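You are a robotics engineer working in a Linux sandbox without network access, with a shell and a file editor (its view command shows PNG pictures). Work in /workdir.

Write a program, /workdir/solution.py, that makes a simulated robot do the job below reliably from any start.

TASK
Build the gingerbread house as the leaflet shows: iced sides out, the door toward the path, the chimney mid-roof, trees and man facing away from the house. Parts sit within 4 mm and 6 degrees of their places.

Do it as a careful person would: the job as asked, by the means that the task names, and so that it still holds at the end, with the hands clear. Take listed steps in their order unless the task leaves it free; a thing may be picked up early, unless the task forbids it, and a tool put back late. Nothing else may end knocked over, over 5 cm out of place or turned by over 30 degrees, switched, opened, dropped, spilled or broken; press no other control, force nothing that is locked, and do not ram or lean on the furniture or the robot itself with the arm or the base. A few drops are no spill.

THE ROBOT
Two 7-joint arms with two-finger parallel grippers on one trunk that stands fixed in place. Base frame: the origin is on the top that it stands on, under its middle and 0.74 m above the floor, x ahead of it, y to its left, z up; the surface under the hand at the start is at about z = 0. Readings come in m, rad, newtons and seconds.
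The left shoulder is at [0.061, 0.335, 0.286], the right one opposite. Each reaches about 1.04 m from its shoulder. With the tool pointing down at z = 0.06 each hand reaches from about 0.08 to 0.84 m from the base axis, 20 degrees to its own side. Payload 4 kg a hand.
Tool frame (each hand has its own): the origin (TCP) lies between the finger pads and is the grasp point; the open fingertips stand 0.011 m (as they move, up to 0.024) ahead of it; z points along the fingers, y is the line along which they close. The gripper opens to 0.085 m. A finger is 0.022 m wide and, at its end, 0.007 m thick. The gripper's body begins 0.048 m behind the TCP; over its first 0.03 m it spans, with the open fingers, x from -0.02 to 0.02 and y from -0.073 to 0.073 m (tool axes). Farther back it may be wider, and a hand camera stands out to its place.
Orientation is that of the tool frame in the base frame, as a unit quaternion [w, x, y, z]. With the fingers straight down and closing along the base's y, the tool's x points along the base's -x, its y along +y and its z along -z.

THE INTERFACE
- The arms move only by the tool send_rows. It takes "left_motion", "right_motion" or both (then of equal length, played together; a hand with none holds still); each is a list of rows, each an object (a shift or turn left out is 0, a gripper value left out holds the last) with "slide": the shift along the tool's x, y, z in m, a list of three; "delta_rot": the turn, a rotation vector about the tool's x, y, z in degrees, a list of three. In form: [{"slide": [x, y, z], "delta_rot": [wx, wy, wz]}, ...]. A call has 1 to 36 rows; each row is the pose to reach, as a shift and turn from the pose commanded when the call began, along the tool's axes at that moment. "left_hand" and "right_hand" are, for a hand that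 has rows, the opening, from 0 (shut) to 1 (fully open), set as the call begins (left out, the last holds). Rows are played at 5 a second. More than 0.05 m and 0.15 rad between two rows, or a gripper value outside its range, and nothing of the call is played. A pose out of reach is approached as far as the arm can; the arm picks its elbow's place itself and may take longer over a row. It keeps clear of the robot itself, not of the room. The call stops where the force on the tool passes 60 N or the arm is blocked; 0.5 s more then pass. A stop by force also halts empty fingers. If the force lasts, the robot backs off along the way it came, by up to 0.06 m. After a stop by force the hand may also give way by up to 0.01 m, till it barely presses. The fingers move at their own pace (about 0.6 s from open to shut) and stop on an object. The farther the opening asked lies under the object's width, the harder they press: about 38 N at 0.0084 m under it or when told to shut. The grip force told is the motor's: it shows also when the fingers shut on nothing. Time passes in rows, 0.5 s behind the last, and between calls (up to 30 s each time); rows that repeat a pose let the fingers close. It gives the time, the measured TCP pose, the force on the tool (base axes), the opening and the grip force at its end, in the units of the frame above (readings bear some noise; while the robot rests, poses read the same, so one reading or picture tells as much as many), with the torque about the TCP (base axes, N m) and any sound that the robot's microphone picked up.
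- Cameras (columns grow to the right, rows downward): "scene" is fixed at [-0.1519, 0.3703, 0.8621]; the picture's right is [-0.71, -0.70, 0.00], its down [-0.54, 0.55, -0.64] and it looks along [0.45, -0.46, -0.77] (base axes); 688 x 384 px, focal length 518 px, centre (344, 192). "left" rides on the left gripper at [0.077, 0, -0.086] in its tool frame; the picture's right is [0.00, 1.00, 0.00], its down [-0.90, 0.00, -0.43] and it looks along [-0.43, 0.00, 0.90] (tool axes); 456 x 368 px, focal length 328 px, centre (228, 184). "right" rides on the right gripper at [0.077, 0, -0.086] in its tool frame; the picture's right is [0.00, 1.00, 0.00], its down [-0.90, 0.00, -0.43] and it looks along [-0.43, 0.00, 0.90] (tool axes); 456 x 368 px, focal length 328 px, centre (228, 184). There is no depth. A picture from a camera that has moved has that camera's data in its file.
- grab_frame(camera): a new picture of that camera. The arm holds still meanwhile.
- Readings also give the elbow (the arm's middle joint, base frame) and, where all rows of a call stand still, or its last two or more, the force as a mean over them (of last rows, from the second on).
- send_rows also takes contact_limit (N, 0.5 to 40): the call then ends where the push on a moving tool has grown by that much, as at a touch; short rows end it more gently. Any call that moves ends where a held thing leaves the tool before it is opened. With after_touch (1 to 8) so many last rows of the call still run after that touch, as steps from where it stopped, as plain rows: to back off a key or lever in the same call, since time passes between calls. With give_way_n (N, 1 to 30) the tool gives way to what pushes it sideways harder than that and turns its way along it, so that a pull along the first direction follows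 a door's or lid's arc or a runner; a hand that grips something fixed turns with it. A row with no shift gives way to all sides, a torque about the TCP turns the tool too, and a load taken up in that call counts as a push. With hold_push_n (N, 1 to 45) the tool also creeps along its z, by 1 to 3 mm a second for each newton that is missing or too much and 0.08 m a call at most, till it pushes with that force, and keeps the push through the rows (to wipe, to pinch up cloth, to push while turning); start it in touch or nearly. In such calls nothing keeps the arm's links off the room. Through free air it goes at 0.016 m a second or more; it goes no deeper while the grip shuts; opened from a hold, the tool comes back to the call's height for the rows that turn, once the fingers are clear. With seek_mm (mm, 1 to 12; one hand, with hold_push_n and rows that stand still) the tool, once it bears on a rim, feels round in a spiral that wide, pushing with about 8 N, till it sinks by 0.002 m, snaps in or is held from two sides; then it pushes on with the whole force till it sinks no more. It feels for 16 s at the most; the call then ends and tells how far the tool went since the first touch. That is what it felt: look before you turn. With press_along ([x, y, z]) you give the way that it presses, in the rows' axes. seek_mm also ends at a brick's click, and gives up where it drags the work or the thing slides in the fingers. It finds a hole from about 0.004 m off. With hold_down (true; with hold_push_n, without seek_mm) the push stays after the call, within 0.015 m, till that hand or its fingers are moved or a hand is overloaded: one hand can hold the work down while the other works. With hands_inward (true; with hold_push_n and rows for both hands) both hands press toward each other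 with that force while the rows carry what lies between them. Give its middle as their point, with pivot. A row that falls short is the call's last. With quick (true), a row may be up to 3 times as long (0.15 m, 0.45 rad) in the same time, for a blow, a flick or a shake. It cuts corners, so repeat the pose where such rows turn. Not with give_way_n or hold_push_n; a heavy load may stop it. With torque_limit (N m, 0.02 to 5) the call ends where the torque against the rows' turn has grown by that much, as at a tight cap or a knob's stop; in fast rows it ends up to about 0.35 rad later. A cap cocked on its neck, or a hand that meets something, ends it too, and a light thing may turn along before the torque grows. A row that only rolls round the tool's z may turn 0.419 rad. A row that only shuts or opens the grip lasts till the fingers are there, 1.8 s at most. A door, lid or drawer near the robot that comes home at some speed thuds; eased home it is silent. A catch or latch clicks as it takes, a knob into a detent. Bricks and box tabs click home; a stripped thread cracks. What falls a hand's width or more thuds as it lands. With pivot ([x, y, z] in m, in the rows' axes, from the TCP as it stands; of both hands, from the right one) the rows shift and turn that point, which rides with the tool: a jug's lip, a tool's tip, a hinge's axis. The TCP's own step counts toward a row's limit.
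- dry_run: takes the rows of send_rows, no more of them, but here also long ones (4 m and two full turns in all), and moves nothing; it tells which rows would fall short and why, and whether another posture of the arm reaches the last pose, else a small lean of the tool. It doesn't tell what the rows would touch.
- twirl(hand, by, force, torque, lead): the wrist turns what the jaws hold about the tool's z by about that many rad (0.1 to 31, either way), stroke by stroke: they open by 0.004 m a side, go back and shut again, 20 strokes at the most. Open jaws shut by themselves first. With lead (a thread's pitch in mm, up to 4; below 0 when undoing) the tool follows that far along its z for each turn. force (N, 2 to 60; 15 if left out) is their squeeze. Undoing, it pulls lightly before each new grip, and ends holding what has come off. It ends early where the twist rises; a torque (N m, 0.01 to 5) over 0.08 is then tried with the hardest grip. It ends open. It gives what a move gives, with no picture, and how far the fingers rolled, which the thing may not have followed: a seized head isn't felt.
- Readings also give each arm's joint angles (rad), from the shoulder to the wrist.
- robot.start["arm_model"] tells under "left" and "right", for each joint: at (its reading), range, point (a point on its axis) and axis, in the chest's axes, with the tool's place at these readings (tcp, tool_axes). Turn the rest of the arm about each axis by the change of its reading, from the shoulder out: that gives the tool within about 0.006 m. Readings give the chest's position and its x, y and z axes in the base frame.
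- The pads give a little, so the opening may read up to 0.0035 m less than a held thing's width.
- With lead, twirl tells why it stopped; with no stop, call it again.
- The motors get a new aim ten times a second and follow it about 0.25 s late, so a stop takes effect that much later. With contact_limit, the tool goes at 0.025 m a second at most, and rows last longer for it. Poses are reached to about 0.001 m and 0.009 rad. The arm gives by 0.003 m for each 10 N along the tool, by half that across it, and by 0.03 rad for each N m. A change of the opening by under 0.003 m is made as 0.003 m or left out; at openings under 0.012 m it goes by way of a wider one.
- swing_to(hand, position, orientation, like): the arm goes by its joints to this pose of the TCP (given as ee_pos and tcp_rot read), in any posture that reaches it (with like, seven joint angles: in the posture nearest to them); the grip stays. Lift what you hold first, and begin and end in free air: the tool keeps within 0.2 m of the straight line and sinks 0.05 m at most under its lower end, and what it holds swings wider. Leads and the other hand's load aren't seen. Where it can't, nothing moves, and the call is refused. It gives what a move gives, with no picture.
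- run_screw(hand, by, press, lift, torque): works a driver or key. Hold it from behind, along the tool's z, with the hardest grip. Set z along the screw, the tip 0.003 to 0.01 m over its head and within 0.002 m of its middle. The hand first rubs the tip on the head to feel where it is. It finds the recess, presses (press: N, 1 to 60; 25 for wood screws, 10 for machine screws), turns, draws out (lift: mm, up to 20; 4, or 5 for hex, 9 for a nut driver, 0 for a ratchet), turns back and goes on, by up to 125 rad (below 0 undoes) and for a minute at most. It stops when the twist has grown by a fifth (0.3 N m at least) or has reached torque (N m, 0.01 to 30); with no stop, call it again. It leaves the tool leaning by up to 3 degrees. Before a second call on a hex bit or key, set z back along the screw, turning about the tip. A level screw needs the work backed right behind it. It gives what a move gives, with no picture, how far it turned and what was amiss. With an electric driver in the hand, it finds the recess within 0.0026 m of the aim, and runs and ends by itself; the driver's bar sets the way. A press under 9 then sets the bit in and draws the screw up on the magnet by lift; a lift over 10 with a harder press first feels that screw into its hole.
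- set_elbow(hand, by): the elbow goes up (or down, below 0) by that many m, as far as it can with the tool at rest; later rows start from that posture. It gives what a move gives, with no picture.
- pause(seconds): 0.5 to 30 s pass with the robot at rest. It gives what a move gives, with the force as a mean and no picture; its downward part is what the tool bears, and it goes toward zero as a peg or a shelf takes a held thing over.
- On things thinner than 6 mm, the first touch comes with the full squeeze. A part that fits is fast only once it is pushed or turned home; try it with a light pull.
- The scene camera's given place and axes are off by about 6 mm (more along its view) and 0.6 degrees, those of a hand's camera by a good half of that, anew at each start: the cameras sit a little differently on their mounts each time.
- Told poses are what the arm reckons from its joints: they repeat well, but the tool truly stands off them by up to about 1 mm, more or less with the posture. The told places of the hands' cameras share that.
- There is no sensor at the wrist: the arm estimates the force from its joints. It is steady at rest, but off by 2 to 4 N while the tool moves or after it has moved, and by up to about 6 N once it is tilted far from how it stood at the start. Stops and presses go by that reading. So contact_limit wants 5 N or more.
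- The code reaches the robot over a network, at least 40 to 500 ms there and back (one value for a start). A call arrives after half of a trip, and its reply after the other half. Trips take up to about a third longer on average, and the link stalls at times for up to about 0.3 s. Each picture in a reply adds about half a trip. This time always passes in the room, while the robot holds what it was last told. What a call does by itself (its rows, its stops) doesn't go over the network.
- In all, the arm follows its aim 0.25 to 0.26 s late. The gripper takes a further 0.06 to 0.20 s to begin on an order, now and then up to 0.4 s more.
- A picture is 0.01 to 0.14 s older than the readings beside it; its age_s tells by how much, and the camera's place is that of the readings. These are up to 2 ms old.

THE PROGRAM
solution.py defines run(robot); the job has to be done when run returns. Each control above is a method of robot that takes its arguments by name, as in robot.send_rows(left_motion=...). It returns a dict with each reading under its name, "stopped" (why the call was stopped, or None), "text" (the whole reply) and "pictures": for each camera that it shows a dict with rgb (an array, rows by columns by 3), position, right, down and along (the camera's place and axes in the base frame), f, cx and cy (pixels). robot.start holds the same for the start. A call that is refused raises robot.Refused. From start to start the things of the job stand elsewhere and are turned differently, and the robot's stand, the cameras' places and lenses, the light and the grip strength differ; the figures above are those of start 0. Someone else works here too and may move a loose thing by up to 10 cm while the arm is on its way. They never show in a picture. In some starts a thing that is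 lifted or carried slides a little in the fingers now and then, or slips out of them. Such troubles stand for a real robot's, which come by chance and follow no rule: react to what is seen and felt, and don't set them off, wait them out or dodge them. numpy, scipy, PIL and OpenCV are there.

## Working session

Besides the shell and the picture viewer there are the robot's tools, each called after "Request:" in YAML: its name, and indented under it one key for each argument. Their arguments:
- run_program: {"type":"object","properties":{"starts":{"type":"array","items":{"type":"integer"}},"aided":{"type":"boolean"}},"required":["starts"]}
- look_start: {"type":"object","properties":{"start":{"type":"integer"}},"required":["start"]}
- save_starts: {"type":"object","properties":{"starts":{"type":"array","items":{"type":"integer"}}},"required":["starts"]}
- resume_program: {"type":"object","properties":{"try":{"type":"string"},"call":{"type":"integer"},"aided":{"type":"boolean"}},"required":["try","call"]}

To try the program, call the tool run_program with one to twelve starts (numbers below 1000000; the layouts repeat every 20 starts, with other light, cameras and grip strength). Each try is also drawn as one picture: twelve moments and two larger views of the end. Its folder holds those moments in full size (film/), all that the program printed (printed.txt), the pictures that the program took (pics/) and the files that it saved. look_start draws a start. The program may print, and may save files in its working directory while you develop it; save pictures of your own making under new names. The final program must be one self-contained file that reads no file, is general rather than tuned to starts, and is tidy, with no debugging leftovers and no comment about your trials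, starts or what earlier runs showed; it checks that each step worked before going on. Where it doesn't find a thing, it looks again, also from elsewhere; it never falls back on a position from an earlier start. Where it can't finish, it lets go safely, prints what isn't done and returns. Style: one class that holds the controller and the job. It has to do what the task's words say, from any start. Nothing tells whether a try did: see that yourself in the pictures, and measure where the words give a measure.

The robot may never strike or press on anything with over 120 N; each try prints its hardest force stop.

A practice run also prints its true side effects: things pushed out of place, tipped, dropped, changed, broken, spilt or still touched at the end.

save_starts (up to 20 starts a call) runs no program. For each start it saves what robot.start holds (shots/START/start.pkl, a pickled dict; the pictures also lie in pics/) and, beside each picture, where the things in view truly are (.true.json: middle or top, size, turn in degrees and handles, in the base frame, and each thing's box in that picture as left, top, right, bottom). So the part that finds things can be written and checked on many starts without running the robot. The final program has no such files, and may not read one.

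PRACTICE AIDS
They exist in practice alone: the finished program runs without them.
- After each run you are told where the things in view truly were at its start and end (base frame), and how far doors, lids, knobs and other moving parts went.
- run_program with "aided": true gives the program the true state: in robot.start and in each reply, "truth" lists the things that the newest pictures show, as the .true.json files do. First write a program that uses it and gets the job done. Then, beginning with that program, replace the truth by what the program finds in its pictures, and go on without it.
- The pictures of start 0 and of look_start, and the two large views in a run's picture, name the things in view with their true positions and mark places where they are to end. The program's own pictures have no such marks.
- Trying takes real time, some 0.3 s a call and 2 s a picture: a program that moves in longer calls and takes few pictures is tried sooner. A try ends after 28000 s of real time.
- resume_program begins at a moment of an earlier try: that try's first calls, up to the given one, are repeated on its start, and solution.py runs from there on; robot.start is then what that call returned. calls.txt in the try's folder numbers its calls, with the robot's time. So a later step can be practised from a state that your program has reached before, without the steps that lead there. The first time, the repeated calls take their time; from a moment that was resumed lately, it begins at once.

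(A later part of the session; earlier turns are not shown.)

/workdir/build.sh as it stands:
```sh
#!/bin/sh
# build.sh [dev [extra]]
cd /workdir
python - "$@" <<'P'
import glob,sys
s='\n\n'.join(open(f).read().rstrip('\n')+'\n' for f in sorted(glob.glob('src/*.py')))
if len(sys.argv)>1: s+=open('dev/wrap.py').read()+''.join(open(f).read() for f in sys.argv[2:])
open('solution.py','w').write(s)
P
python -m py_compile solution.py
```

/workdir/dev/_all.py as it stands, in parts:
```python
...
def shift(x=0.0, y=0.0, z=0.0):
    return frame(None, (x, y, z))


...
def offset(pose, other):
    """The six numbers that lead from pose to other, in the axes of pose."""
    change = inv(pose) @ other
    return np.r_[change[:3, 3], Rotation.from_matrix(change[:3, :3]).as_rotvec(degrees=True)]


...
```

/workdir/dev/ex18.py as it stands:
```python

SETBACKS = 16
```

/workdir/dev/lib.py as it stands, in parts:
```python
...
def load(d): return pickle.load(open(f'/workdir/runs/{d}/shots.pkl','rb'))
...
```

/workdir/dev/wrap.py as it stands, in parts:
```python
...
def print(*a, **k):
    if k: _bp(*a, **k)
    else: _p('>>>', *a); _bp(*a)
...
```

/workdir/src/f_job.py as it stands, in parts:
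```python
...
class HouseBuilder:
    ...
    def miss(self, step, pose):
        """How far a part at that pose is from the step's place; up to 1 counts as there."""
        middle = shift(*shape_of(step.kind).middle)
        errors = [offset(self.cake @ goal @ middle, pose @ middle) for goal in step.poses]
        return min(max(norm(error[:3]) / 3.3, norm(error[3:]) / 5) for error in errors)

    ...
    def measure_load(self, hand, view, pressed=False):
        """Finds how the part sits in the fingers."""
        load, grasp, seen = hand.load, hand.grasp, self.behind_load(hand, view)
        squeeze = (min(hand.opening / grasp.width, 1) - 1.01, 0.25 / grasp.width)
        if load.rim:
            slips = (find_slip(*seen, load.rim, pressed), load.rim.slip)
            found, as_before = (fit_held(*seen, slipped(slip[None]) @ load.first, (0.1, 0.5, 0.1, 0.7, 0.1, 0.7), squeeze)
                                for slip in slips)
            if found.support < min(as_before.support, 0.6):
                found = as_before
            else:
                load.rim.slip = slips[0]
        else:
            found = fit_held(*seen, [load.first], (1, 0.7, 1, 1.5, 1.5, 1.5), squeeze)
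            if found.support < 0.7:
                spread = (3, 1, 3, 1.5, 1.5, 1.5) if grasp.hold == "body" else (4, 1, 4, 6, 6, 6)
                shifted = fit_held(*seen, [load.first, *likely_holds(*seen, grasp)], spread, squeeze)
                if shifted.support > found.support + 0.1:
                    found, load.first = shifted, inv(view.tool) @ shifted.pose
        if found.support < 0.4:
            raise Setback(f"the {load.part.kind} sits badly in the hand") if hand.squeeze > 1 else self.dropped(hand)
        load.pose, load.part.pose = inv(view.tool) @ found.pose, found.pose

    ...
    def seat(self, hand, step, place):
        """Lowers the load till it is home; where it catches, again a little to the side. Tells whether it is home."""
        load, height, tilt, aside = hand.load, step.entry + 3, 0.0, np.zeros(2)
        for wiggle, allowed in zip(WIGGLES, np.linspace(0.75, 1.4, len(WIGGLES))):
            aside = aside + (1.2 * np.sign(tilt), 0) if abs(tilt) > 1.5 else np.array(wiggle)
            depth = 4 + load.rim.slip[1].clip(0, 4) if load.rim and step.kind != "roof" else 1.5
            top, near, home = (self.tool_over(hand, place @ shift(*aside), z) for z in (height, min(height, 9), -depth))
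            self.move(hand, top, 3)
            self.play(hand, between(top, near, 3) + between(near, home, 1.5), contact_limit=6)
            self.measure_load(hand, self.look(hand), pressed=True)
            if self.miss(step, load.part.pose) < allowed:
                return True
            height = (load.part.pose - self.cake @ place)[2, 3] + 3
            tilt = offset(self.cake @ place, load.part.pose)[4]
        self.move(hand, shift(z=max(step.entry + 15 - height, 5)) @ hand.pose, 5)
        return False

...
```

```bash
cd /workdir && cat dev/wrap.py; cat dev/ed.py; W=190 ./lg 030_start211 'held|STOP|>>>|PLAN|PUT' | sed -n 1,200p | awk '/window gable/{f=1} f' | head -50
```

```text
# ================================================================ DEV ONLY
import pickle as _pk, sys as _sys, time as _tm, traceback as _tb
np.set_printoptions(precision=1, suppress=True, linewidth=220)
_D = SimpleNamespace(t=0, truth=None, looks=[], calls=0, b=None, out=None)
def _p(*a): print('[%6.1f c%d cpu%d]' % (_D.t, _D.calls, _tm.process_time()), *a, file=_D.out, flush=True)
class _Spy:
    def __init__(s, r): s.r = r; s.start = r.start; s.Refused = r.Refused
    def __getattr__(s, n):
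        f = getattr(s.r, n)
        def g(**k):
            _D.calls += 1
            r = f(**k)
            _D.t = r.get('t', _D.t)
            if r.get('truth'): _D.truth = r['truth']
            if r.get('stopped'): _p('   STOP', r['stopped'][:110], [r[h + '_wrist_force'] for h in ('left', 'right') if h + '_motion' in k])
            _D.text = r.get('text')
            if n not in ('grab_frame', 'dry_run'):
                extra = [l for l in r['text'].split('\n') if not l.startswith(('left_', 'right_', 'left joints', 'right joints', 'chest', 't:', 'stopped'))]
                if extra: _p('   TEXT', extra)
            return r
        return g
def _true(kind, pose):
    if not _D.truth or pose is None: return ''
    name = {'cake': 'cake board', 'board': 'parts board'}.get(kind, 'gingerbread ' + kind)
    mid = shape_of(kind).middle * (1, kind == 'roof', kind not in BOARDS); c = moved(pose, mid)
    ts = [t for t in _D.truth if t['name'] == name]
    if not ts: return 'no truth'
    t = min(ts, key=lambda t: norm(np.array(t['centre']) * 1000 - c))
    yaw = np.degrees(np.arctan2(pose[1, 0], pose[0, 0]))
    return 'ERR %s yaw %.1f/%s tilt %s' % (c - np.array(t['centre']) * 1000, yaw, t.get('yaw'), t.get('tilt'))
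def _six(P): return None if P is None else offset(np.eye(4), P)
def _after(name, show):
    f = getattr(HouseBuilder, name)
    def g(s, *a, **k):
        r = f(s, *a, **k); show(s, r, *a); return r
    setattr(HouseBuilder, name, g)
def _before(name, show):
    f = getattr(HouseBuilder, name)
    def g(s, *a, **k):
        show(s, *a); return f(s, *a, **k)
    setattr(HouseBuilder, name, g)
def _look(s, v, hand):
    _D.looks.append(dict(call=_D.calls, cam=hand.name, pose=v.pose.copy(), tool=v.tool, tint=hand.tint, mount=hand.mount, truth=_D.truth, t=_D.t, by=_sys._getframe(2).f_code.co_name,
                         hands=[(h.opening, h.pose) for h in s.hands], things=s.things(), grasp=vars(hand.grasp) if hasattr(hand, 'grasp') else None,
                         load=hand.load.part.kind if hand.load else None))
_after('look', _look)
_fit0 = fit
def fit(*a, **k):
    _D.fit = _fit0(*a, **k); return _D.fit
_fit_held0 = fit_held
def fit_held(*a):
    f = _fit_held0(*a); _D.sups.append(f.support); return f
_D.sups = []
_measure0 = HouseBuilder.measure_load
def _measure(s, hand, view, pressed=False):
    _D.sups = []; load = hand.load
    try: _measure0(s, hand, view, pressed)
    finally: _p('   held L%d' % (len(_D.looks) - 1), load.part.kind, offset(np.eye(4), load.pose @ hand.grasp.pose), load.rim.slip if load.rim else '', 'sup', *['%.2f' % x for x in _D.sups], 'w %.1f' % hand.opening, _true(load.part.kind, view.tool @ load.pose))
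HouseBuilder.measure_load = _measure
_after('close_up', lambda s, r, hand, part: _p('   close', part.kind, _six(part.pose), _true(part.kind, part.pose)))
_after('in_reach', lambda s, r, hand, poses: r or _p('   NOT IN REACH', _D.text))
_after('find_board', lambda s, r, v, kind, *a: _p('find', kind, _six(r), 'sup %.2f' % _D.fit.support, _true(kind, r)))
_after('calibrate', lambda s, r, hand, v: _p('calibrate', hand.name, r, 'sup %.2f' % _D.fit.support, _six(hand.mount), _true('cake', s.cake)))
def _track(s, views, step, *a):
    old = s.cake
    try: return _track0(s, views, step, *a)
    finally: _p('   cake', offset(old, s.cake), 'sup %.2f len %d' % (_D.fit.support, _D.fit.length), _true('cake', s.cake))
_track0 = HouseBuilder.track_cake; HouseBuilder.track_cake = _track
_after('refit', lambda s, f, part, v, sp: _p('   refit L%d' % (len(_D.looks) - 1), part.kind, offset(part.pose, f.pose), 'sup %.2f share %.2f len %d' % (f.support, f.share, f.length), _true(part.kind, f.pose)))
def _stock(s, r, v):
    for part in s.parts: _p('  part', part.kind, _six(part.pose), _true(part.kind, part.pose))
    _p('done', [int(bool(x.part)) for x in s.steps])
_after('take_stock', _stock)
_after('plan', lambda s, r, step: _p('PLAN', step.kind, _six(r.part.pose), r.hand.name, 'grasp', _six(r.grasp.pose), 'w', r.grasp.width, 'cost %.2f' % r.cost, 'two' if r.two_hands else '', '' if r.push is None else 'PUSH %s' % r.push[:3, 3]) if r else _p('PLAN none', step.kind))
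_after('set_fingers', lambda s, r, hand, o: hand.squeeze > .5 and o > 0 and _p('   fingers', hand.name, 'ask %.1f w %.1f F %.1f' % (o, hand.opening, hand.squeeze)))
_after('miss', lambda s, r, step, pose: _sys._getframe(2).f_code.co_name in ('seat', 'check') and _p('   miss', _sys._getframe(2).f_code.co_name, '%.2f' % r, offset(s.cake @ step.poses[0] @ shift(*shape_of(step.kind).middle), pose @ shift(*shape_of(step.kind).middle))))
_after('travel', lambda s, r, hand, t: _p('   joints', hand.name, t[:3, 3].round(), *['%.2f' % x for x in hand.joints], '|', *['%.2f' % x for x in posture(hand.arm, t)[1]]))
_after('park', lambda s, r, hand: _p('   parked', hand.name, *['%.2f' % x for x in hand.joints]))
_raise0 = HouseBuilder.raise_elbow
def _raise(s, hand):
    j, P, t = hand.joints, hand.pose, _D.t; _raise0(s, hand)
    if _D.t != t: _p('   elbow', hand.name, 'j3 %.2f -> %.2f in %.1f s' % (j[2], hand.joints[2], _D.t - t), offset(P, hand.pose))
HouseBuilder.raise_elbow = _raise
_before('put_back', lambda s, hand: _p('PUT BACK', hand.name))
_before('hand_over', lambda s, hand, step: _p('HAND OVER', hand.name))
_before('survey', lambda s: _p('SURVEY'))
def _print(*a): _p('>>>', *a); _sys.__stdout__.write(' '.join(map(str, a)) + '\n')
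_bp = print
def print(*a, **k):
    if k: _bp(*a, **k)
    else: _p('>>>', *a); _bp(*a)
SETBACKS = 3
def _prelude(b): pass
def run(robot):
    _D.out = open('log.txt', 'w')
    b = _D.b = HouseBuilder(_Spy(robot))
    try:
        _prelude(b); b.build()
    except Exception:
        _p(_tb.format_exc()); raise
    finally:
        _pk.dump(_D.looks, open('looks.pkl', 'wb')); _p('END')
def sub(path, old, new, count=1):
    s=open(path).read(); assert old in s,(path,old); open(path,'w').write(s.replace(old,new,count))
def cut(path, start, end, new):
    s=open(path).read(); a=s.index(start); b=s.index(end,a) if end else len(s); open(path,'w').write(s[:a]+new+s[b:])
A,B,C,D,E,F=['/workdir/src/'+n+'.py' for n in 'a_geometry b_shapes c_render d_vision e_arms f_job'.split()]
[233.2 c106] PLAN window gable [372.3 233.7 12. 0.4 -0.5 -89.] left grasp [0. 0. 83.8 0. 180. 0.] w 5.8 cost 0.11 
[263.8 c121] held L39 window gable [0.2 0.1 0.7 0.2 -0.2 0.3] [0. 0. 0.] sup 0.91 0.91 w 5.6 
[273.8 c124] held L40 window gable [0.2 -0. 0.7 -0.1 -0.2 0.3] [0. 0. 0.] sup 0.96 0.96 w 5.6 
[276.5 c126] held L41 window gable [0.2 0.1 0.7 0.1 -0.2 0.4] [0. 0. 0.] sup 1.00 1.00 w 5.6 
[286.3 c129] STOP touch row 8 [[0.7, -1.2, 1.5]]
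[286.3 c130] held L42 window gable [-0.3 0.2 5.7 -0.2 -0.2 0.3] [-0.5 5. 0.] sup 0.92 1.00 w 5.6 
[290.4 c132] STOP touch row 6 [[0.1, -1.4, 2.6]]
[290.4 c133] held L43 window gable [-0.3 0.2 5.7 -0.2 -0.2 0.3] [-0.5 5. 0.] sup 0.92 0.92 w 5.6 
[294.8 c136] held L44 window gable [-0.3 0.2 5.7 -0.2 -0.2 0.3] [-0.5 5. 0.] sup 0.91 0.91 w 5.6 
[299.0 c138] STOP touch row 6 [[-0.1, -0.4, 2.9]]
[299.0 c139] held L45 window gable [0.3 0.2 5.8 -0.2 -3.2 0.4] [-0.5 5. -3.] sup 0.94 0.93 w 5.6 
[303.2 c141] STOP touch row 5 [[-0.7, -0.7, 2.0]]
[303.2 c142] held L46 window gable [0.3 0.2 5.8 -0.1 -3.2 0.2] [-0.5 5. -3.] sup 0.94 0.94 w 5.6 
[307.6 c144] STOP touch row 7 [[0.0, -2.4, 2.9]]
[307.6 c145] held L47 window gable [0.3 0.2 5.8 -0.2 -3.2 0.3] [-0.5 5. -3.] sup 0.90 0.90 w 5.6 
[314.5 c148] held L48 window gable [0.3 0.2 5.8 0.1 -3.2 0.4] [-0.5 5. -3.] sup 0.89 0.89 w 5.6 
[317.1 c150] held L49 window gable [0.3 0.1 5.8 -0.3 -3.2 0.4] [-0.5 5. -3.] sup 0.88 0.88 w 5.6 
[327.7 c153] STOP touch row 13 [[-1.1, -2.0, 3.4]]
[327.7 c154] held L50 window gable [0.3 0.2 5.8 -0.1 -3.2 0.3] [-0.5 5. -3.] sup 0.92 0.92 w 5.6 
[331.8 c156] STOP touch row 6 [[0.1, -1.5, 3.0]]
[331.8 c157] held L51 window gable [0.3 0.2 5.8 -0.1 -3.2 0.3] [-0.5 5. -3.] sup 0.92 0.92 w 5.6 
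[336.2 c159] STOP touch row 6 [[0.4, -3.2, 1.4]]
[336.2 c160] held L52 window gable [0.3 0.2 5.8 -0.2 -3.2 0.4] [-0.5 5. -3.] sup 0.87 0.87 w 5.6 
[340.7 c162] STOP touch row 6 [[0.3, -0.9, 1.3]]
[340.7 c163] held L53 window gable [0.3 0.2 5.8 -0.2 -3.2 0.4] [-0.5 5. -3.] sup 0.89 0.89 w 5.6 
[344.9 c165] STOP touch row 6 [[2.1, -1.9, 1.3]]
[344.9 c166] held L54 window gable [0.3 0.2 5.8 -0.2 -3.2 0.4] [-0.5 5. -3.] sup 0.92 0.92 w 5.6 
[349.3 c168] STOP touch row 6 [[-0.1, -0.5, 3.1]]
[349.3 c169] held L55 window gable [0.3 0.2 5.8 -0.1 -3.2 0.3] [-0.5 5. -3.] sup 0.90 0.90 w 5.6 
[354.5 c170] >>> Looking again: the window gable does not go into its place.
[354.5 c170] PUT BACK left
[446.9 c207] PLAN window gable [371.5 233.6 11.6 0.2 -0.3 -89.2] left grasp [0. 0. 83.8 180. 0. 0.] w 5.8 cost 0.11 
[471.3 c219] held L70 window gable [0.5 0. 0.2 0. -0.2 0.3] [0. 0. 0.] sup 0.81 0.81 w 5.6 
[481.3 c222] held L71 window gable [0.5 0. 0.2 -0.1 -0.2 0.3] [0. 0. 0.] sup 0.85 0.85 w 5.6 
[484.1 c224] held L72 window gable [0.5 -0.1 0.2 -0.1 -0.2 0.3] [0. 0. 0.] sup 0.92 0.92 w 5.6 
[494.1 c227] STOP touch row 9 [[0.9, -0.2, 2.6]]
[494.1 c228] held L73 window gable [-0.1 -0.1 -0.8 0.1 2.8 0.2] [0. -1. 3.] sup 0.86 0.93 w 5.6 
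[503.1 c233] PLAN roof [341.4 -152.2 15. -69.7 68.6 -68.6] right grasp [0. -28.8 34. -90. -0. -0.] w 18.6 cost 4.10 
[530.6 c245] held L77 roof [0.1 0.2 0.3 0.2 0.3 0.2] sup 0.97 w 17.8 
[537.5 c248] held L78 roof [-0.1 -0.1 0.3 -0.3 0.2 0.3] sup 0.97 w 17.8 
[540.0 c250] held L79 roof [-0.1 -0.1 0.3 -0.2 0.2 0.3] sup 0.96 w 17.8 
[545.3 c253] held L80 roof [-0.5 -0.3 -0.1 -0.6 1. 0.2] sup 0.96 w 17.8 
[554.5 c258] PLAN roof [241.6 -153.7 15. -69.8 68.5 -68.5] left grasp [-21. -14. 36. -90. -0. -0.] w 71.4 cost 9.53 
[611.6 c271] held L84 roof [-0.5 0. 0.9 -0. -0.2 -0.] sup 0.93 w 70.0 
[626.4 c275] held L85 roof [-0.7 -0.3 1. -0.6 -0.3 -0.2] sup 0.91 w 70.0 
[628.9 c277] held L86 roof [-0.7 -0.3 1. -0.6 -0.4 -0.2] sup 0.91 w 70.0 
[634.2 c280] held L87 roof [-0.6 -0.4 0.9 -0.6 -0.6 -0.1] sup 0.93 w 70.0 
[643.2 c285] PLAN chimney [236.4 -253.1 12.2 1. 0.2 -23.1] left grasp [0. 0. 43.2 180. 0. 0.] w 23.8 cost 0.54 
[662.9 c295] held L91 chimney [0. -0.1 0.2 -0.1 0.2 0.1] sup 0.98 w 22.7 
[667.8 c297] held L92 chimney [0.1 0. 0.1 -0.1 -0. 0.1] sup 0.97 w 22.7 
```

```bash
cd /workdir && cat > dev/slipstat.py <<'E'
import re,glob,os
for d in sorted(glob.glob('runs/0[12]*')+glob.glob('runs/03*')):
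    if d<'runs/016' or not os.path.exists(d+'/log.txt'): continue
    prev=None
    for l in open(d+'/log.txt'):
        if 'PLAN' in l or 'HAND OVER' in l: prev='0 0 0'
        m=re.search(r'held (L\d+) ([a-z ]+) \[([^\]]*)\] \[([^\]]*)\] sup ([\d.]+) ([\d.]+)(.*)',l)
        if m:
            s=' '.join('%g'%(float(x)+0) for x in m[4].split())
            if s!=prev: print(d[5:],m[1],m[2],'|',prev,'->',s,'| sup',m[5],m[6],re.sub(r'\s+',' ',m[7])[6:50])
            prev=s
E
python dev/slipstat.py | tail -90
```

```text
019_start100 L70 window gable | 0 0 0 -> -1 0 3 | sup 0.64 0.63  ERR [ 0.6 -0.8 -1.9] yaw 88.3/88.0 tilt 3
019_start103 L32 wall | 0 0 0 -> -1.5 0 -2 | sup 0.95 0.93  ERR [-3.1 1. -0.2] yaw -1.2/-1.0 tilt 0
019_start105 L16 wall | 0 0 0 -> 0.5 11 0 | sup 0.90 0.72  ERR [ 5.4 -0.9 -10.4] yaw -1.4/-1.0 tilt 1
019_start105 L18 wall | 0.5 11 0 -> 2 2 4 | sup 0.95 0.80  ERR [ 2.2 -0.7 -2.4] yaw -1.4/-1.0 tilt 5
019_start105 L153 tree | 0 0 0 -> 0 -2 1 | sup 0.97 0.78  ERR [-0.5 -0.9 -0.2] yaw -91.5/-91.0 tilt 1
019_start105 L161 tree | 0 0 0 -> -0.5 -1 -2 | sup 0.72 0.60  ERR [ 1.4 -0.9 -0.3] yaw -91.3/-91.0 tilt 0
019_start106 L46 door gable | 0 0 0 -> 0 6 0 | sup 1.00 0.72  ERR [ 0.4 -0.7 -0.9] yaw -90.3/-90.0 tilt 0
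019_start106 L133 man | 0 0 0 -> 0 3 0 | sup 0.63 0.81  ERR [ 0.5 -0.2 -4.8] yaw -90.7/-91.0 tilt 1
019_start106 L134 man | 0 3 0 -> 0 0 0 | sup 0.74 0.74  ERR [ 0.5 -0.9 -1.1] yaw -90.8/-91.0 tilt 0
019_start107 L38 wall | 0 0 0 -> -0.5 2 0 | sup 0.90 0.97  ERR [-0. -1.1 -2.3] yaw -96.3/-96.0 tilt 0
022_start105 L155 tree | 0 0 0 -> -0.5 -3 -2 | sup 0.77 0.51  ERR [-0.3 -1.8 0.4] yaw -91.1/-91.0 tilt 0
023_start106 L83 man | 0 0 0 -> 0 0 -5 | sup 0.65 0.73  ERR [ 0.4 -0.8 -0.3] yaw -90.6/-90.0 tilt 0
025_start200 L24 wall | 0 0 0 -> 0 4 0 | sup 0.98 0.92  
025_start202 L18 wall | 0 0 0 -> -1 0 -1 | sup 0.82 0.84  
025_start202 L101 man | 0 0 0 -> 0 -2 -2 | sup 0.95 0.81  
025_start204 L53 window gable | 0 0 0 -> 0 -1 -1 | sup 0.92 0.95  
025_start208 L40 window gable | 0 0 0 -> -0.5 5 0 | sup 0.94 0.81  
025_start208 L87 man | 0 0 0 -> -1.5 -1 1 | sup 0.90 0.57  
025_start209 L94 tree | 0 0 0 -> 0 -2 2 | sup 0.97 0.87  
025_start209 L102 man | 0 0 0 -> 0 -2 0 | sup 0.79 0.75  
030_start210 L69 tree | 0 0 0 -> 0.5 2 0 | sup 0.76 0.81  
030_start211 L42 window gable | 0 0 0 -> -0.5 5 0 | sup 0.92 1.00  
030_start211 L45 window gable | -0.5 5 0 -> -0.5 5 -3 | sup 0.94 0.93  
030_start211 L73 window gable | 0 0 0 -> 0 -1 3 | sup 0.86 0.93  
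030_start212 L31 door gable | 0 0 0 -> 9 -8 0 | sup 0.61 0.76  
030_start212 L32 door gable | 9 -8 0 -> 0 0 0 | sup 1.01 0.62  
030_start212 L84 tree | 0 0 0 -> 1.5 3 0 | sup 0.65 0.60  
030_start212 L86 tree | 1.5 3 0 -> 1.5 3 -4 | sup 0.90 0.81  
030_start214 L18 wall | 0 0 0 -> 1.5 -2 -3 | sup 0.88 0.84  
030_start215 L32 door gable | 0 0 0 -> -2 10 0 | sup 0.87 0.97  
030_start216 L18 wall | 0 0 0 -> 1 0 -3 | sup 0.91 0.90  
030_start216 L35 door gable | 0 0 0 -> -0.5 4 0 | sup 0.62 0.72  
030_start216 L36 door gable | -0.5 4 0 -> 0 0 0 | sup 0.74 0.60  
030_start217 L15 wall | 0 0 0 -> 4.5 15 0 | sup 0.77 0.62  
030_start217 L18 wall | 4.5 15 0 -> 1.5 15 0 | sup 0.94 0.87  
030_start217 L34 door gable | 0 0 0 -> 0 -1 -3 | sup 0.95 0.99  
030_start217 L82 tree | 0 0 0 -> 1 4 0 | sup 0.82 0.75  
030_start218 L23 wall | 0 0 0 -> -0.5 7 0 | sup 0.96 0.87  
030_start218 L24 wall | -0.5 7 0 -> -0.5 10 0 | sup 0.94 0.91  
030_start218 L26 wall | -0.5 10 0 -> 0 6 -2 | sup 0.92 0.92  
030_start218 L32 door gable | 0 0 0 -> 0 4 0 | sup 0.95 0.85  
030_start219 L20 wall | 0 0 0 -> 1 0 -3 | sup 0.84 0.85  
```

```bash
cd /workdir && cat > e8.py <<'E'
from dev.ed import *
sub(F,"if found.support < min(as_before.support, 0.6):","if found.support < as_before.support - 0.04:")
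sub(F,'''            if self.miss(step, load.part.pose) < allowed:
                return True
            height = (load.part.pose - self.cake @ place)[2, 3] + 3
            tilt = offset(self.cake @ place, load.part.pose)[4]
''','''            height, tilt = (load.part.pose - self.cake @ place)[2, 3], offset(self.cake @ place, load.part.pose)[4]
            load.part.pose = shift(z=max(-height, 0)) @ load.part.pose  # nothing can sink below its seat
            if self.miss(step, load.part.pose) < allowed:
                return True
            height += 3
''')
E
./py e8.py && ./build.sh dev dev/ex18.py && timeout 900 python dev/fake.py 2>&1 | tail -8
```

```text
The gingerbread house is built.
```

Request:
run_program:
  starts: [213,215,219,211]
  aided: true

```text
start 213: the program ran to its end; ended at 599 s after 302 calls; force stops 0; side effects: none; picture: runs/031_start213/film.png
truly, at the start (base frame, m): cake board middle [0.321, 0.018, 0.022], turned -88.0 degrees; gingerbread wall middle [0.225, 0.205, 0.044], turned -88.0 degrees; gingerbread wall middle [0.285, 0.207, 0.044], turned -88.0 degrees; gingerbread door gable middle [0.35, 0.214, 0.062], turned -88.0 degrees; gingerbread window gable middle [0.42, 0.216, 0.062], turned -88.0 degrees; gingerbread roof middle [0.334, -0.163, 0.023], turned 80.0 degrees; gingerbread roof middle [0.431, -0.169, 0.023], turned -88.0 degrees; gingerbread chimney middle [0.411, -0.299, 0.033], turned -123.0 degrees; gingerbread tree middle [0.251, -0.129, 0.045], turned -88.0 degrees; gingerbread man middle [0.253, -0.196, 0.042], turned -88.0 degrees; gingerbread tree middle [0.255, -0.264, 0.045], turned -88.0 degrees; leaflet middle [0.6, -0.175, 0.133], turned -90.0 degrees; yellow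 t-shirt middle [0.624, 0.186, 0.035], its own corners (two of the hem, then the upper outer ends) [[0.648, 0.126, 0.001], [0.601, 0.177, 0.001], [0.635, 0.292, 0.001], [0.663, 0.21, 0.001]], the middle of its top edge [0.645, 0.202, 0.077], 17% lying open; parts board middle [0.326, 0.018, 0.011], turned -88.0 degrees
truly, at the end (base frame, m): cake board middle [0.321, 0.018, 0.022], turned -88.0 degrees; gingerbread wall middle [0.35, 0.057, 0.054], turned -178.0 degrees; gingerbread wall middle [0.352, -0.019, 0.054], turned 2.0 degrees; gingerbread door gable middle [0.311, 0.018, 0.072], turned -88.0 degrees; gingerbread window gable middle [0.391, 0.02, 0.072], turned 92.0 degrees; gingerbread roof middle [0.351, 0.055, 0.107], turned -178.0 degrees; gingerbread roof middle [0.353, -0.016, 0.107], turned 2.0 degrees; gingerbread chimney middle [0.351, 0.019, 0.138], turned 92.0 degrees; gingerbread tree middle [0.267, 0.088, 0.055], turned -88.0 degrees; gingerbread man middle [0.24, -0.015, 0.052], turned -88.0 degrees; gingerbread tree middle [0.272, -0.055, 0.055], turned -88.0 degrees
The gingerbread house is built.

start 215: the program ran to its end; ended at 612 s after 322 calls; force stops 0; side effects: none; picture: runs/031_start215/film.png
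truly, at the start (base frame, m): cake board middle [0.32, 0.045, 0.022], turned -91.0 degrees; gingerbread wall middle [0.232, 0.235, 0.044], turned -91.0 degrees; gingerbread wall middle [0.292, 0.235, 0.044], turned -91.0 degrees; gingerbread door gable middle [0.357, 0.239, 0.062], turned -91.0 degrees; gingerbread window gable middle [0.427, 0.239, 0.062], turned -91.0 degrees; gingerbread roof middle [0.322, -0.146, 0.023], turned -91.0 degrees; gingerbread roof middle [0.422, -0.146, 0.023], turned -91.0 degrees; gingerbread chimney middle [0.455, -0.319, 0.015], turned -64.0 degrees; gingerbread tree middle [0.244, -0.1, 0.045], turned -91.0 degrees; gingerbread man middle [0.243, -0.167, 0.042], turned -91.0 degrees; gingerbread tree middle [0.243, -0.235, 0.045], turned -91.0 degrees; yellow t-shirt middle [0.624, 0.186, 0.035], its own corners (two of the hem, then the upper outer ends) [[0.648, 0.126, 0.001], [0.601, 0.177, 0.001], [0.635, 0.292, 0.001], [0.663, 0.211, 0.001]], the middle of its top edge [0.645, 0.202, 0.077], 17% lying open; parts board middle [0.325, 0.044, 0.011], turned -91.0 degrees; leaflet middle [0.602, -0.17, 0.133], turned -88.0 degrees
truly, at the end (base frame, m): cake board middle [0.32, 0.045, 0.022], turned -91.0 degrees; gingerbread wall middle [0.351, 0.082, 0.054], turned 179.0 degrees; gingerbread wall middle [0.351, 0.006, 0.054], turned -1.0 degrees; gingerbread door gable middle [0.311, 0.045, 0.072], turned -91.0 degrees; gingerbread window gable middle [0.391, 0.044, 0.072], turned 89.0 degrees; gingerbread roof middle [0.352, 0.08, 0.107], turned 179.0 degrees; gingerbread roof middle [0.351, 0.009, 0.107], turned -1.0 degrees; gingerbread chimney middle [0.351, 0.044, 0.138], turned -91.0 degrees; gingerbread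 tree middle [0.269, 0.118, 0.055], turned -90.0 degrees; gingerbread man middle [0.238, 0.015, 0.052], turned -90.0 degrees; gingerbread tree middle [0.268, -0.026, 0.055], turned -91.0 degrees
The gingerbread house is built.

start 219: the program ran to its end; ended at 674 s after 298 calls; force stops 0; side effects: none; picture: runs/031_start219/film.png
truly, at the start (base frame, m): cake board middle [0.325, 0.005, 0.022], turned -89.0 degrees; gingerbread wall middle [0.232, 0.194, 0.044], turned -89.0 degrees; gingerbread wall middle [0.292, 0.195, 0.044], turned -89.0 degrees; gingerbread door gable middle [0.356, 0.201, 0.062], turned -89.0 degrees; gingerbread window gable middle [0.426, 0.203, 0.062], turned -89.0 degrees; gingerbread roof middle [0.333, -0.184, 0.023], turned -89.0 degrees; gingerbread roof middle [0.433, -0.182, 0.023], turned -89.0 degrees; gingerbread chimney middle [0.464, -0.306, 0.033], turned 165.0 degrees; gingerbread tree middle [0.253, -0.141, 0.045], turned -89.0 degrees; gingerbread man middle [0.255, -0.208, 0.042], turned -89.0 degrees; gingerbread tree middle [0.256, -0.276, 0.045], turned -89.0 degrees; leaflet middle [0.605, -0.169, 0.133], turned -89.0 degrees; yellow t-shirt middle [0.624, 0.186, 0.035], its own corners (two of the hem, then the upper outer ends) [[0.648, 0.126, 0.001], [0.601, 0.177, 0.001], [0.635, 0.292, 0.001], [0.663, 0.21, 0.001]], the middle of its top edge [0.645, 0.202, 0.077], 17% lying open; parts board middle [0.33, 0.006, 0.011], turned -89.0 degrees
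truly, at the end (base frame, m): cake board middle [0.325, 0.005, 0.022], turned -89.0 degrees; gingerbread wall middle [0.355, 0.045, 0.054], turned -179.0 degrees; gingerbread wall middle [0.356, -0.031, 0.054], turned 1.0 degrees; gingerbread door gable middle [0.315, 0.006, 0.072], turned -89.0 degrees; gingerbread window gable middle [0.396, 0.008, 0.072], turned 91.0 degrees; gingerbread roof middle [0.354, 0.042, 0.107], turned -179.0 degrees; gingerbread roof middle [0.357, -0.029, 0.107], turned 1.0 degrees; gingerbread chimney middle [0.355, 0.007, 0.138], turned 91.0 degrees; gingerbread tree middle [0.272, 0.077, 0.055], turned -89.0 degrees; gingerbread man middle [0.244, -0.026, 0.052], turned -88.0 degrees; gingerbread tree middle [0.274, -0.067, 0.055], turned -89.0 degrees
The gingerbread house is built.

start 211: the program ran to its end; ended at 869 s after 404 calls; force stops 0; side effects: none; picture: runs/031_start211/film.png
truly, at the start (base frame, m): cake board middle [0.271, 0.037, 0.022], turned -89.0 degrees; gingerbread wall middle [0.178, 0.226, 0.044], turned -89.0 degrees; gingerbread wall middle [0.238, 0.227, 0.044], turned -89.0 degrees; gingerbread door gable middle [0.303, 0.233, 0.062], turned -89.0 degrees; gingerbread window gable middle [0.373, 0.234, 0.062], turned -89.0 degrees; gingerbread roof middle [0.278, -0.153, 0.023], turned -89.0 degrees; gingerbread roof middle [0.378, -0.151, 0.023], turned -89.0 degrees; gingerbread chimney middle [0.237, -0.254, 0.033], turned -23.0 degrees; gingerbread tree middle [0.198, -0.109, 0.045], turned -89.0 degrees; gingerbread man middle [0.2, -0.176, 0.042], turned -89.0 degrees; gingerbread tree middle [0.201, -0.244, 0.045], turned -89.0 degrees; leaflet middle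 [0.55, -0.175, 0.133], turned -90.0 degrees; yellow t-shirt middle [0.574, 0.186, 0.035], its own corners (two of the hem, then the upper outer ends) [[0.598, 0.126, 0.001], [0.551, 0.177, 0.001], [0.585, 0.292, 0.001], [0.613, 0.21, 0.001]], the middle of its top edge [0.595, 0.202, 0.077], 17% lying open; parts board middle [0.276, 0.037, 0.011], turned -89.0 degrees
truly, at the end (base frame, m): cake board middle [0.271, 0.037, 0.022], turned -89.0 degrees; gingerbread wall middle [0.302, 0.0, 0.054], turned 1.0 degrees; gingerbread wall middle [0.3, 0.076, 0.054], turned -179.0 degrees; gingerbread door gable middle [0.261, 0.038, 0.072], turned -89.0 degrees; gingerbread window gable middle [0.341, 0.038, 0.072], turned 91.0 degrees; gingerbread roof middle [0.3, 0.074, 0.107], turned -180.0 degrees; gingerbread roof middle [0.3, 0.003, 0.107], turned 0.0 degrees; gingerbread chimney middle [0.301, 0.038, 0.138], turned -90.0 degrees; gingerbread tree middle [0.218, 0.108, 0.055], turned -89.0 degrees; gingerbread man middle [0.19, 0.005, 0.052], turned -90.0 degrees; gingerbread tree middle [0.22, -0.036, 0.055], turned -90.0 degrees
Looking again: the roof does not go into its place.
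The gingerbread house is built.
```

```bash
cd /workdir && for s in 213 215 219 211; do echo == $s; W=150 ./lg 031_start$s 'elbow|STOP' | grep -v touch | head -24; done; W=170 ./lg 031_start211 'PLAN|held|STOP|>>>|miss|cake' | awk '/PLAN roof/{f=1} f' | head -70
```

```text
== 213
[57.2 c26] elbow right j3 -1.04 -> -0.34 in 2.2 s [0.7 -0.6 0.3 -0. -0. 0.1]
[120.7 c46] elbow right j3 -0.74 -> -0.28 in 1.8 s [-0.2 0.1 -0.2 -0. -0. 0.]
[144.0 c58] elbow right j3 0.87 -> 0.48 in 1.8 s [-0.1 -0.1 -0.2 0. -0. 0.]
[533.2 c267] elbow left j3 -0.82 -> -0.35 in 1.8 s [0.1 -0.3 -0.1 0.1 0. -0.1]
== 215
[26.3 c12] elbow left j3 -0.92 -> -0.31 in 2.0 s [0.2 0. -0.2 0. 0. -0.1]
[56.5 c28] elbow right j3 -0.97 -> -0.32 in 2.0 s [0.2 -0.2 -0.5 -0. 0. 0.1]
[166.6 c76] elbow right j3 -0.66 -> -0.20 in 1.7 s [0. 0.2 -0.2 0. 0. 0.1]
[413.4 c208] elbow right j3 -0.99 -> -0.25 in 2.4 s [-0.1 0. -0.1 -0. -0. -0.]
[503.7 c259] elbow right j3 -0.89 -> -0.34 in 1.9 s [0.2 -0.1 0.3 0. 0.1 0.1]
[550.8 c287] elbow left j3 -0.85 -> -0.39 in 1.7 s [0.2 -0.5 0. -0.1 0. -0.1]
== 219
[30.9 c12] elbow left j3 -0.86 -> -0.34 in 2.1 s [-0.2 0. -0.3 0. 0.1 -0.1]
[67.3 c28] elbow right j3 -0.96 -> -0.38 in 2.3 s [-0.1 0.3 0.3 -0. 0. 0.1]
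[265.6 c110] elbow left j3 -0.99 -> -0.41 in 2.3 s [-0.3 -0.1 0.4 -0. -0.1 0.]
[273.0 c112] elbow left j3 -0.99 -> -0.40 in 2.3 s [0.3 0.2 0.1 0. -0. -0.]
== 211
[59.4 c26] elbow right j3 -1.02 -> -0.46 in 2.2 s [0.1 -0.1 0.5 -0. 0. 0.]
[125.3 c46] elbow right j3 -0.82 -> -0.25 in 2.1 s [-0.2 0.1 -0. 0.1 -0. 0.2]
[152.1 c59] elbow right j3 0.93 -> 0.48 in 1.9 s [-0. -0.2 -0. -0. 0. -0.2]
[188.2 c77] elbow right j3 -0.68 -> -0.23 in 1.8 s [0.1 0.2 -0.1 0. -0. -0.]
[289.8 c130] elbow left j3 -1.05 -> -0.46 in 2.1 s [-0.2 -0. 0. -0.1 0.1 -0.2]
[346.6 c156] elbow right j3 -1.05 -> -0.54 in 2.4 s [0.2 0.3 -0. 0. 0. 0.1]
[560.0 c260] elbow right j3 -1.00 -> -0.42 in 2.1 s [-0.1 -0.1 0.3 -0. 0. 0.1]
[674.1 c305] elbow left j3 -1.09 -> -0.50 in 2.2 s [0.2 0. 0.1 -0. 0. -0.]
[744.1 c341] elbow right j3 -1.05 -> -0.36 in 2.4 s [0.7 -0.7 0.2 -0. 0. -0.]
[799.1 c369] elbow left j3 -0.87 -> -0.35 in 2.0 s [-0. 0.5 -0. 0. -0. -0.1]
[312.0 c142] PLAN roof [341.5 -152. 15. -69.7 68.6 -68.6] right grasp [0. -28.8 34. -90. -0. -0.] w 18.6 cost 4.14 
[338.7 c154] held L46 roof [0.3 0.3 -0.7 0.2 0.2 0.2] sup 0.97 w 17.8 ERR [-0.9 -0.4 -1.3] yaw -89.0/-89.0 tilt 0
[347.7 c158] held L47 roof [0.2 -0.1 -0.9 -0.4 0.2 0.2] sup 0.96 w 17.8 ERR [-0.9 0.2 -0.6] yaw 0.3/0.0 tilt 40
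[347.7 c158] cake [0.4 0.2 0. 0. 0. 0.2] sup 0.87 len 585 ERR [-1.1 0.5 0.] yaw -89.2/-89.0 tilt 0
[350.2 c160] held L48 roof [0.2 -0.1 -0.9 -0.4 0.2 0.2] sup 0.92 w 17.8 ERR [-0.5 0.7 0.1] yaw 0.8/1.0 tilt 40
[350.2 c160] cake [-0.4 -0. 0. 0. 0. 0.] sup 0.86 len 427 ERR [-1.2 0.8 0.] yaw -89.2/-89.0 tilt 0
[355.6 c162] STOP touch row 13 [[1.5, -0.1, 0.8]]
[355.6 c163] held L49 roof [-0. -0.1 -1.2 -0.3 0.6 0.2] sup 0.95 w 17.8 ERR [-0.5 0.6 0.] yaw 0.6/1.0 tilt 40
[355.6 c163] miss seat 0.25 [0.1 -0.5 0.6 -0.1 -0.1 -0.4]
[365.0 c168] cake [0.1 0.3 0. 0. 0. 0.3] sup 0.82 len 757 ERR [-0.8 0.8 0.] yaw -88.9/-89.0 tilt 0
[365.0 c168] miss check 0.36 [-0.7 -0.9 0.5 -0.2 0.4 -1.]
[365.0 c168] PLAN roof [241.7 -153.8 15. -69.8 68.5 -68.5] left grasp [-46. -14. 36. -90. -0. -0.] w 71.4 cost 10.20 
[419.0 c182] held L53 roof [0.3 -0.1 0.5 -0.5 0. 0.3] sup 0.92 w 69.6 ERR [-1. 0.8 -0.7] yaw -89.7/-89.0 tilt 0
[434.2 c186] held L54 roof [0.1 -0.5 0.7 -1.2 -0.1 0.1] sup 0.91 w 69.6 ERR [-0.4 -0.7 -0.5] yaw -178.5/-178.0 tilt 40
[434.2 c186] cake [-1.2 0.3 0. 0. 0. -0.8] sup 0.80 len 220 ERR [-0.6 2. 0.] yaw -89.7/-89.0 tilt 0
[436.7 c188] held L55 roof [0.1 -0.5 0.7 -1.3 -0.1 0.1] sup 0.90 w 69.6 ERR [-0.3 -0.6 -1.] yaw -179.6/-180.0 tilt 41
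[436.7 c188] cake [-0.1 0.1 0. 0. 0. -0.] sup 0.82 len 173 ERR [-0.5 2.1 0.] yaw -89.8/-89.0 tilt 0
[440.1 c190] STOP touch row 4 [[-1.4, -2.0, 2.4]]
[440.1 c191] held L56 roof [0.1 -0.5 0.7 -1.2 -0.1 0.1] sup 0.90 w 69.6 ERR [0. -0.5 -1.1] yaw 179.9/180.0 tilt 41
[440.1 c191] miss seat 4.65 [-0.7 -11.4 10.3 0.3 0.5 0.1]
[443.0 c193] STOP touch row 3 [[-2.1, -2.1, 1.6]]
[443.0 c194] held L57 roof [0.1 -0.5 0.7 -1.4 -0.1 0.1] sup 0.89 w 69.6 ERR [0.3 -0.4 -0.5] yaw -179.6/-180.0 tilt 41
[443.0 c194] miss seat 5.12 [0.1 -12. 11.9 -0.2 -0.1 0.1]
[446.4 c196] STOP touch row 4 [[-0.8, -2.1, 3.5]]
[446.4 c197] held L58 roof [0.1 -0.5 0.7 -1.2 -0.2 0.1] sup 0.90 w 69.6 ERR [-0.2 -0.9 -1.1] yaw 179.9/180.0 tilt 41
[446.4 c197] miss seat 4.68 [1.6 -11.2 10.6 -0.1 0.3 -0.1]
[449.6 c199] STOP touch row 3 [[-1.1, 0.1, 2.4]]
[449.6 c200] held L59 roof [0.1 -0.5 0.7 -1.2 -0.2 0.1] sup 0.89 w 69.6 ERR [0.3 -0.2 -0.5] yaw -179.6/-180.0 tilt 41
[449.6 c200] miss seat 4.84 [-1. -11.4 11.1 -0.1 -0. 0.2]
[452.7 c202] STOP touch row 4 [[-1.4, -3.1, 2.2]]
[452.7 c203] held L60 roof [0.1 -0.5 0.7 -1.3 -0.1 0.1] sup 0.90 w 69.6 ERR [0.1 -0.5 -0.7] yaw -179.7/-180.0 tilt 41
[452.7 c203] miss seat 5.12 [-0.7 -11.2 12.7 -0.3 0. 0.1]
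[456.2 c205] STOP touch row 4 [[-1.5, -2.0, 1.6]]
[456.2 c206] held L61 roof [0.1 -0.5 0.7 -1.3 -0.1 0.1] sup 0.90 w 69.6 ERR [-0.5 -0.4 -0.6] yaw -179.7/-180.0 tilt 41
[456.2 c206] miss seat 4.79 [-1.2 -11.8 10.4 0.1 -0.2 -0.]
[459.8 c209] held L62 roof [0.1 -0.4 0.7 -1.1 -0.2 0.1] sup 0.92 w 69.6 ERR [0.3 -0.3 -0.8] yaw 179.9/180.0 tilt 41
[459.8 c209] cake [0. 0.1 0. 0. 0. 0.2] sup 0.80 len 219 ERR [-0.4 2.1 0.] yaw -89.6/-89.0 tilt 0
[462.2 c211] held L63 roof [0.1 -0.5 0.7 -1.3 -0.1 0.1] sup 0.90 w 69.6 ERR [0.3 -0.3 -0.4] yaw -179.7/-180.0 tilt 41
[462.2 c211] cake [0.1 0.3 0. 0. 0. 0.1] sup 0.80 len 168 ERR [-0.1 1.9 0.] yaw -89.5/-89.0 tilt 0
[465.9 c213] STOP touch row 4 [[-1.5, -1.6, 2.7]]
[465.9 c214] held L64 roof [0.1 -0.5 0.7 -1.2 -0.1 0.1] sup 0.90 w 69.6 ERR [-0. 0.1 -1.3] yaw -179.7/-180.0 tilt 41
[465.9 c214] miss seat 4.88 [-0.4 -11.7 11. 0.1 0.1 -0.1]
[468.9 c216] STOP touch row 3 [[0.4, -1.6, 3.0]]
[468.9 c217] held L65 roof [0.1 -0.5 0.7 -1.3 -0.1 0.1] sup 0.89 w 69.6 ERR [0.5 -0.2 -0.9] yaw -179.2/-179.0 tilt 41
[468.9 c217] miss seat 5.01 [-0.9 -11.8 11.5 0. -0.2 0.3]
[472.3 c219] STOP touch row 4 [[-1.2, -0.9, 3.8]]
[472.3 c220] held L66 roof [0.1 -0.5 0.7 -1.2 -0.2 0.2] sup 0.91 w 69.6 ERR [-0.2 -0.6 -0.6] yaw -179.6/-180.0 tilt 41
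[472.3 c220] miss seat 4.83 [1.8 -11.8 10.6 0.1 0.2 0.1]
[475.5 c222] STOP touch row 3 [[-1.0, -0.5, 3.4]]
[475.5 c223] held L67 roof [0.1 -0.5 0.7 -1.3 -0.2 0.2] sup 0.91 w 69.6 ERR [0.1 -1. -1.1] yaw -179.2/-179.0 tilt 41
[475.5 c223] miss seat 4.99 [-1.5 -11.2 12. 0. -0.1 0.4]
[478.4 c225] STOP touch row 3 [[-1.4, -1.6, 3.3]]
[478.4 c226] held L68 roof [0.1 -0.5 0.7 -1.3 -0.1 0.1] sup 0.90 w 69.6 ERR [-0.5 -0.7 -0.3] yaw -179.7/-180.0 tilt 41
[478.4 c226] miss seat 4.92 [-0.9 -11.3 11.6 -0.1 0.3 0.1]
[481.9 c228] STOP touch row 4 [[-1.2, -1.9, 2.5]]
[481.9 c229] held L69 roof [0.1 -0.5 0.7 -1.2 -0.3 0.1] sup 0.92 w 69.6 ERR [-0.3 -0.3 -1.1] yaw -179.1/-179.0 tilt 41
[481.9 c229] miss seat 4.65 [-1.1 -11.5 10. 0.2 -0.5 0.1]
[483.9 c230] >>> Looking again: the roof does not go into its place.
[569.9 c267] PLAN roof [241.6 -153.1 15. -69.8 68.4 -68.4] left grasp [-21. -15.8 36. 0. 127.3 127.3] w 71.4 cost 10.30 
[623.2 c280] held L83 roof [0.4 0. -0.4 0.2 0.1 0.3] sup 0.94 w 69.6 ERR [-0.5 0.4 -0.7] yaw -89.4/-89.0 tilt 0
[630.8 c283] held L84 roof [0.1 0.3 -0.1 0.6 0. 0.3] sup 0.89 w 70.0 ERR [-1.5 0.3 -1.1] yaw -179.0/-179.0 tilt 40
[630.8 c283] cake [-1.4 -0.3 0. 0. 0. -0.3] sup 0.85 len 440 ERR [-1. 1.3 0.] yaw -89.3/-89.0 tilt 0
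[633.4 c285] held L85 roof [0.1 0.3 -0.1 0.5 0. 0.3] sup 0.92 w 70.0 ERR [-1.2 -0.5 -1.3] yaw -179.0/-179.0 tilt 40
[633.4 c285] cake [0.1 -0.3 0. 0. 0. 0.] sup 0.90 len 373 ERR [-1.3 1.2 0.] yaw -89.3/-89.0 tilt 0
[638.6 c288] held L86 roof [0.3 0.5 -0.9 1. -0.6 0.4] sup 0.92 w 70.0 ERR [-0.9 0.1 -1.4] yaw -180.0/-180.0 tilt 40
[638.6 c288] miss seat 0.21 [0.2 -0.3 0.6 -0.6 0.3 -0.7]
[647.8 c293] cake [0.4 0.4 0. 0. 0. -0.] sup 0.92 len 670 ERR [-0.9 0.8 0.] yaw -89.3/-89.0 tilt 0
[647.8 c293] miss check 0.28 [0.4 -0.9 0. -0.5 0.5 0.1]
[647.8 c293] PLAN chimney [236.3 -253.1 12.6 0.1 -1.7 157.] left grasp [0. 0. 43.2 0. 180. 0.] w 23.8 cost 0.56 
[667.5 c303] held L90 chimney [-0.5 -0.1 0.4 -0.2 0.1 0.3] sup 0.99 w 23.1 ERR [-1.6 0.6 -0.2] yaw 156.6/-23.0 tilt 0
```

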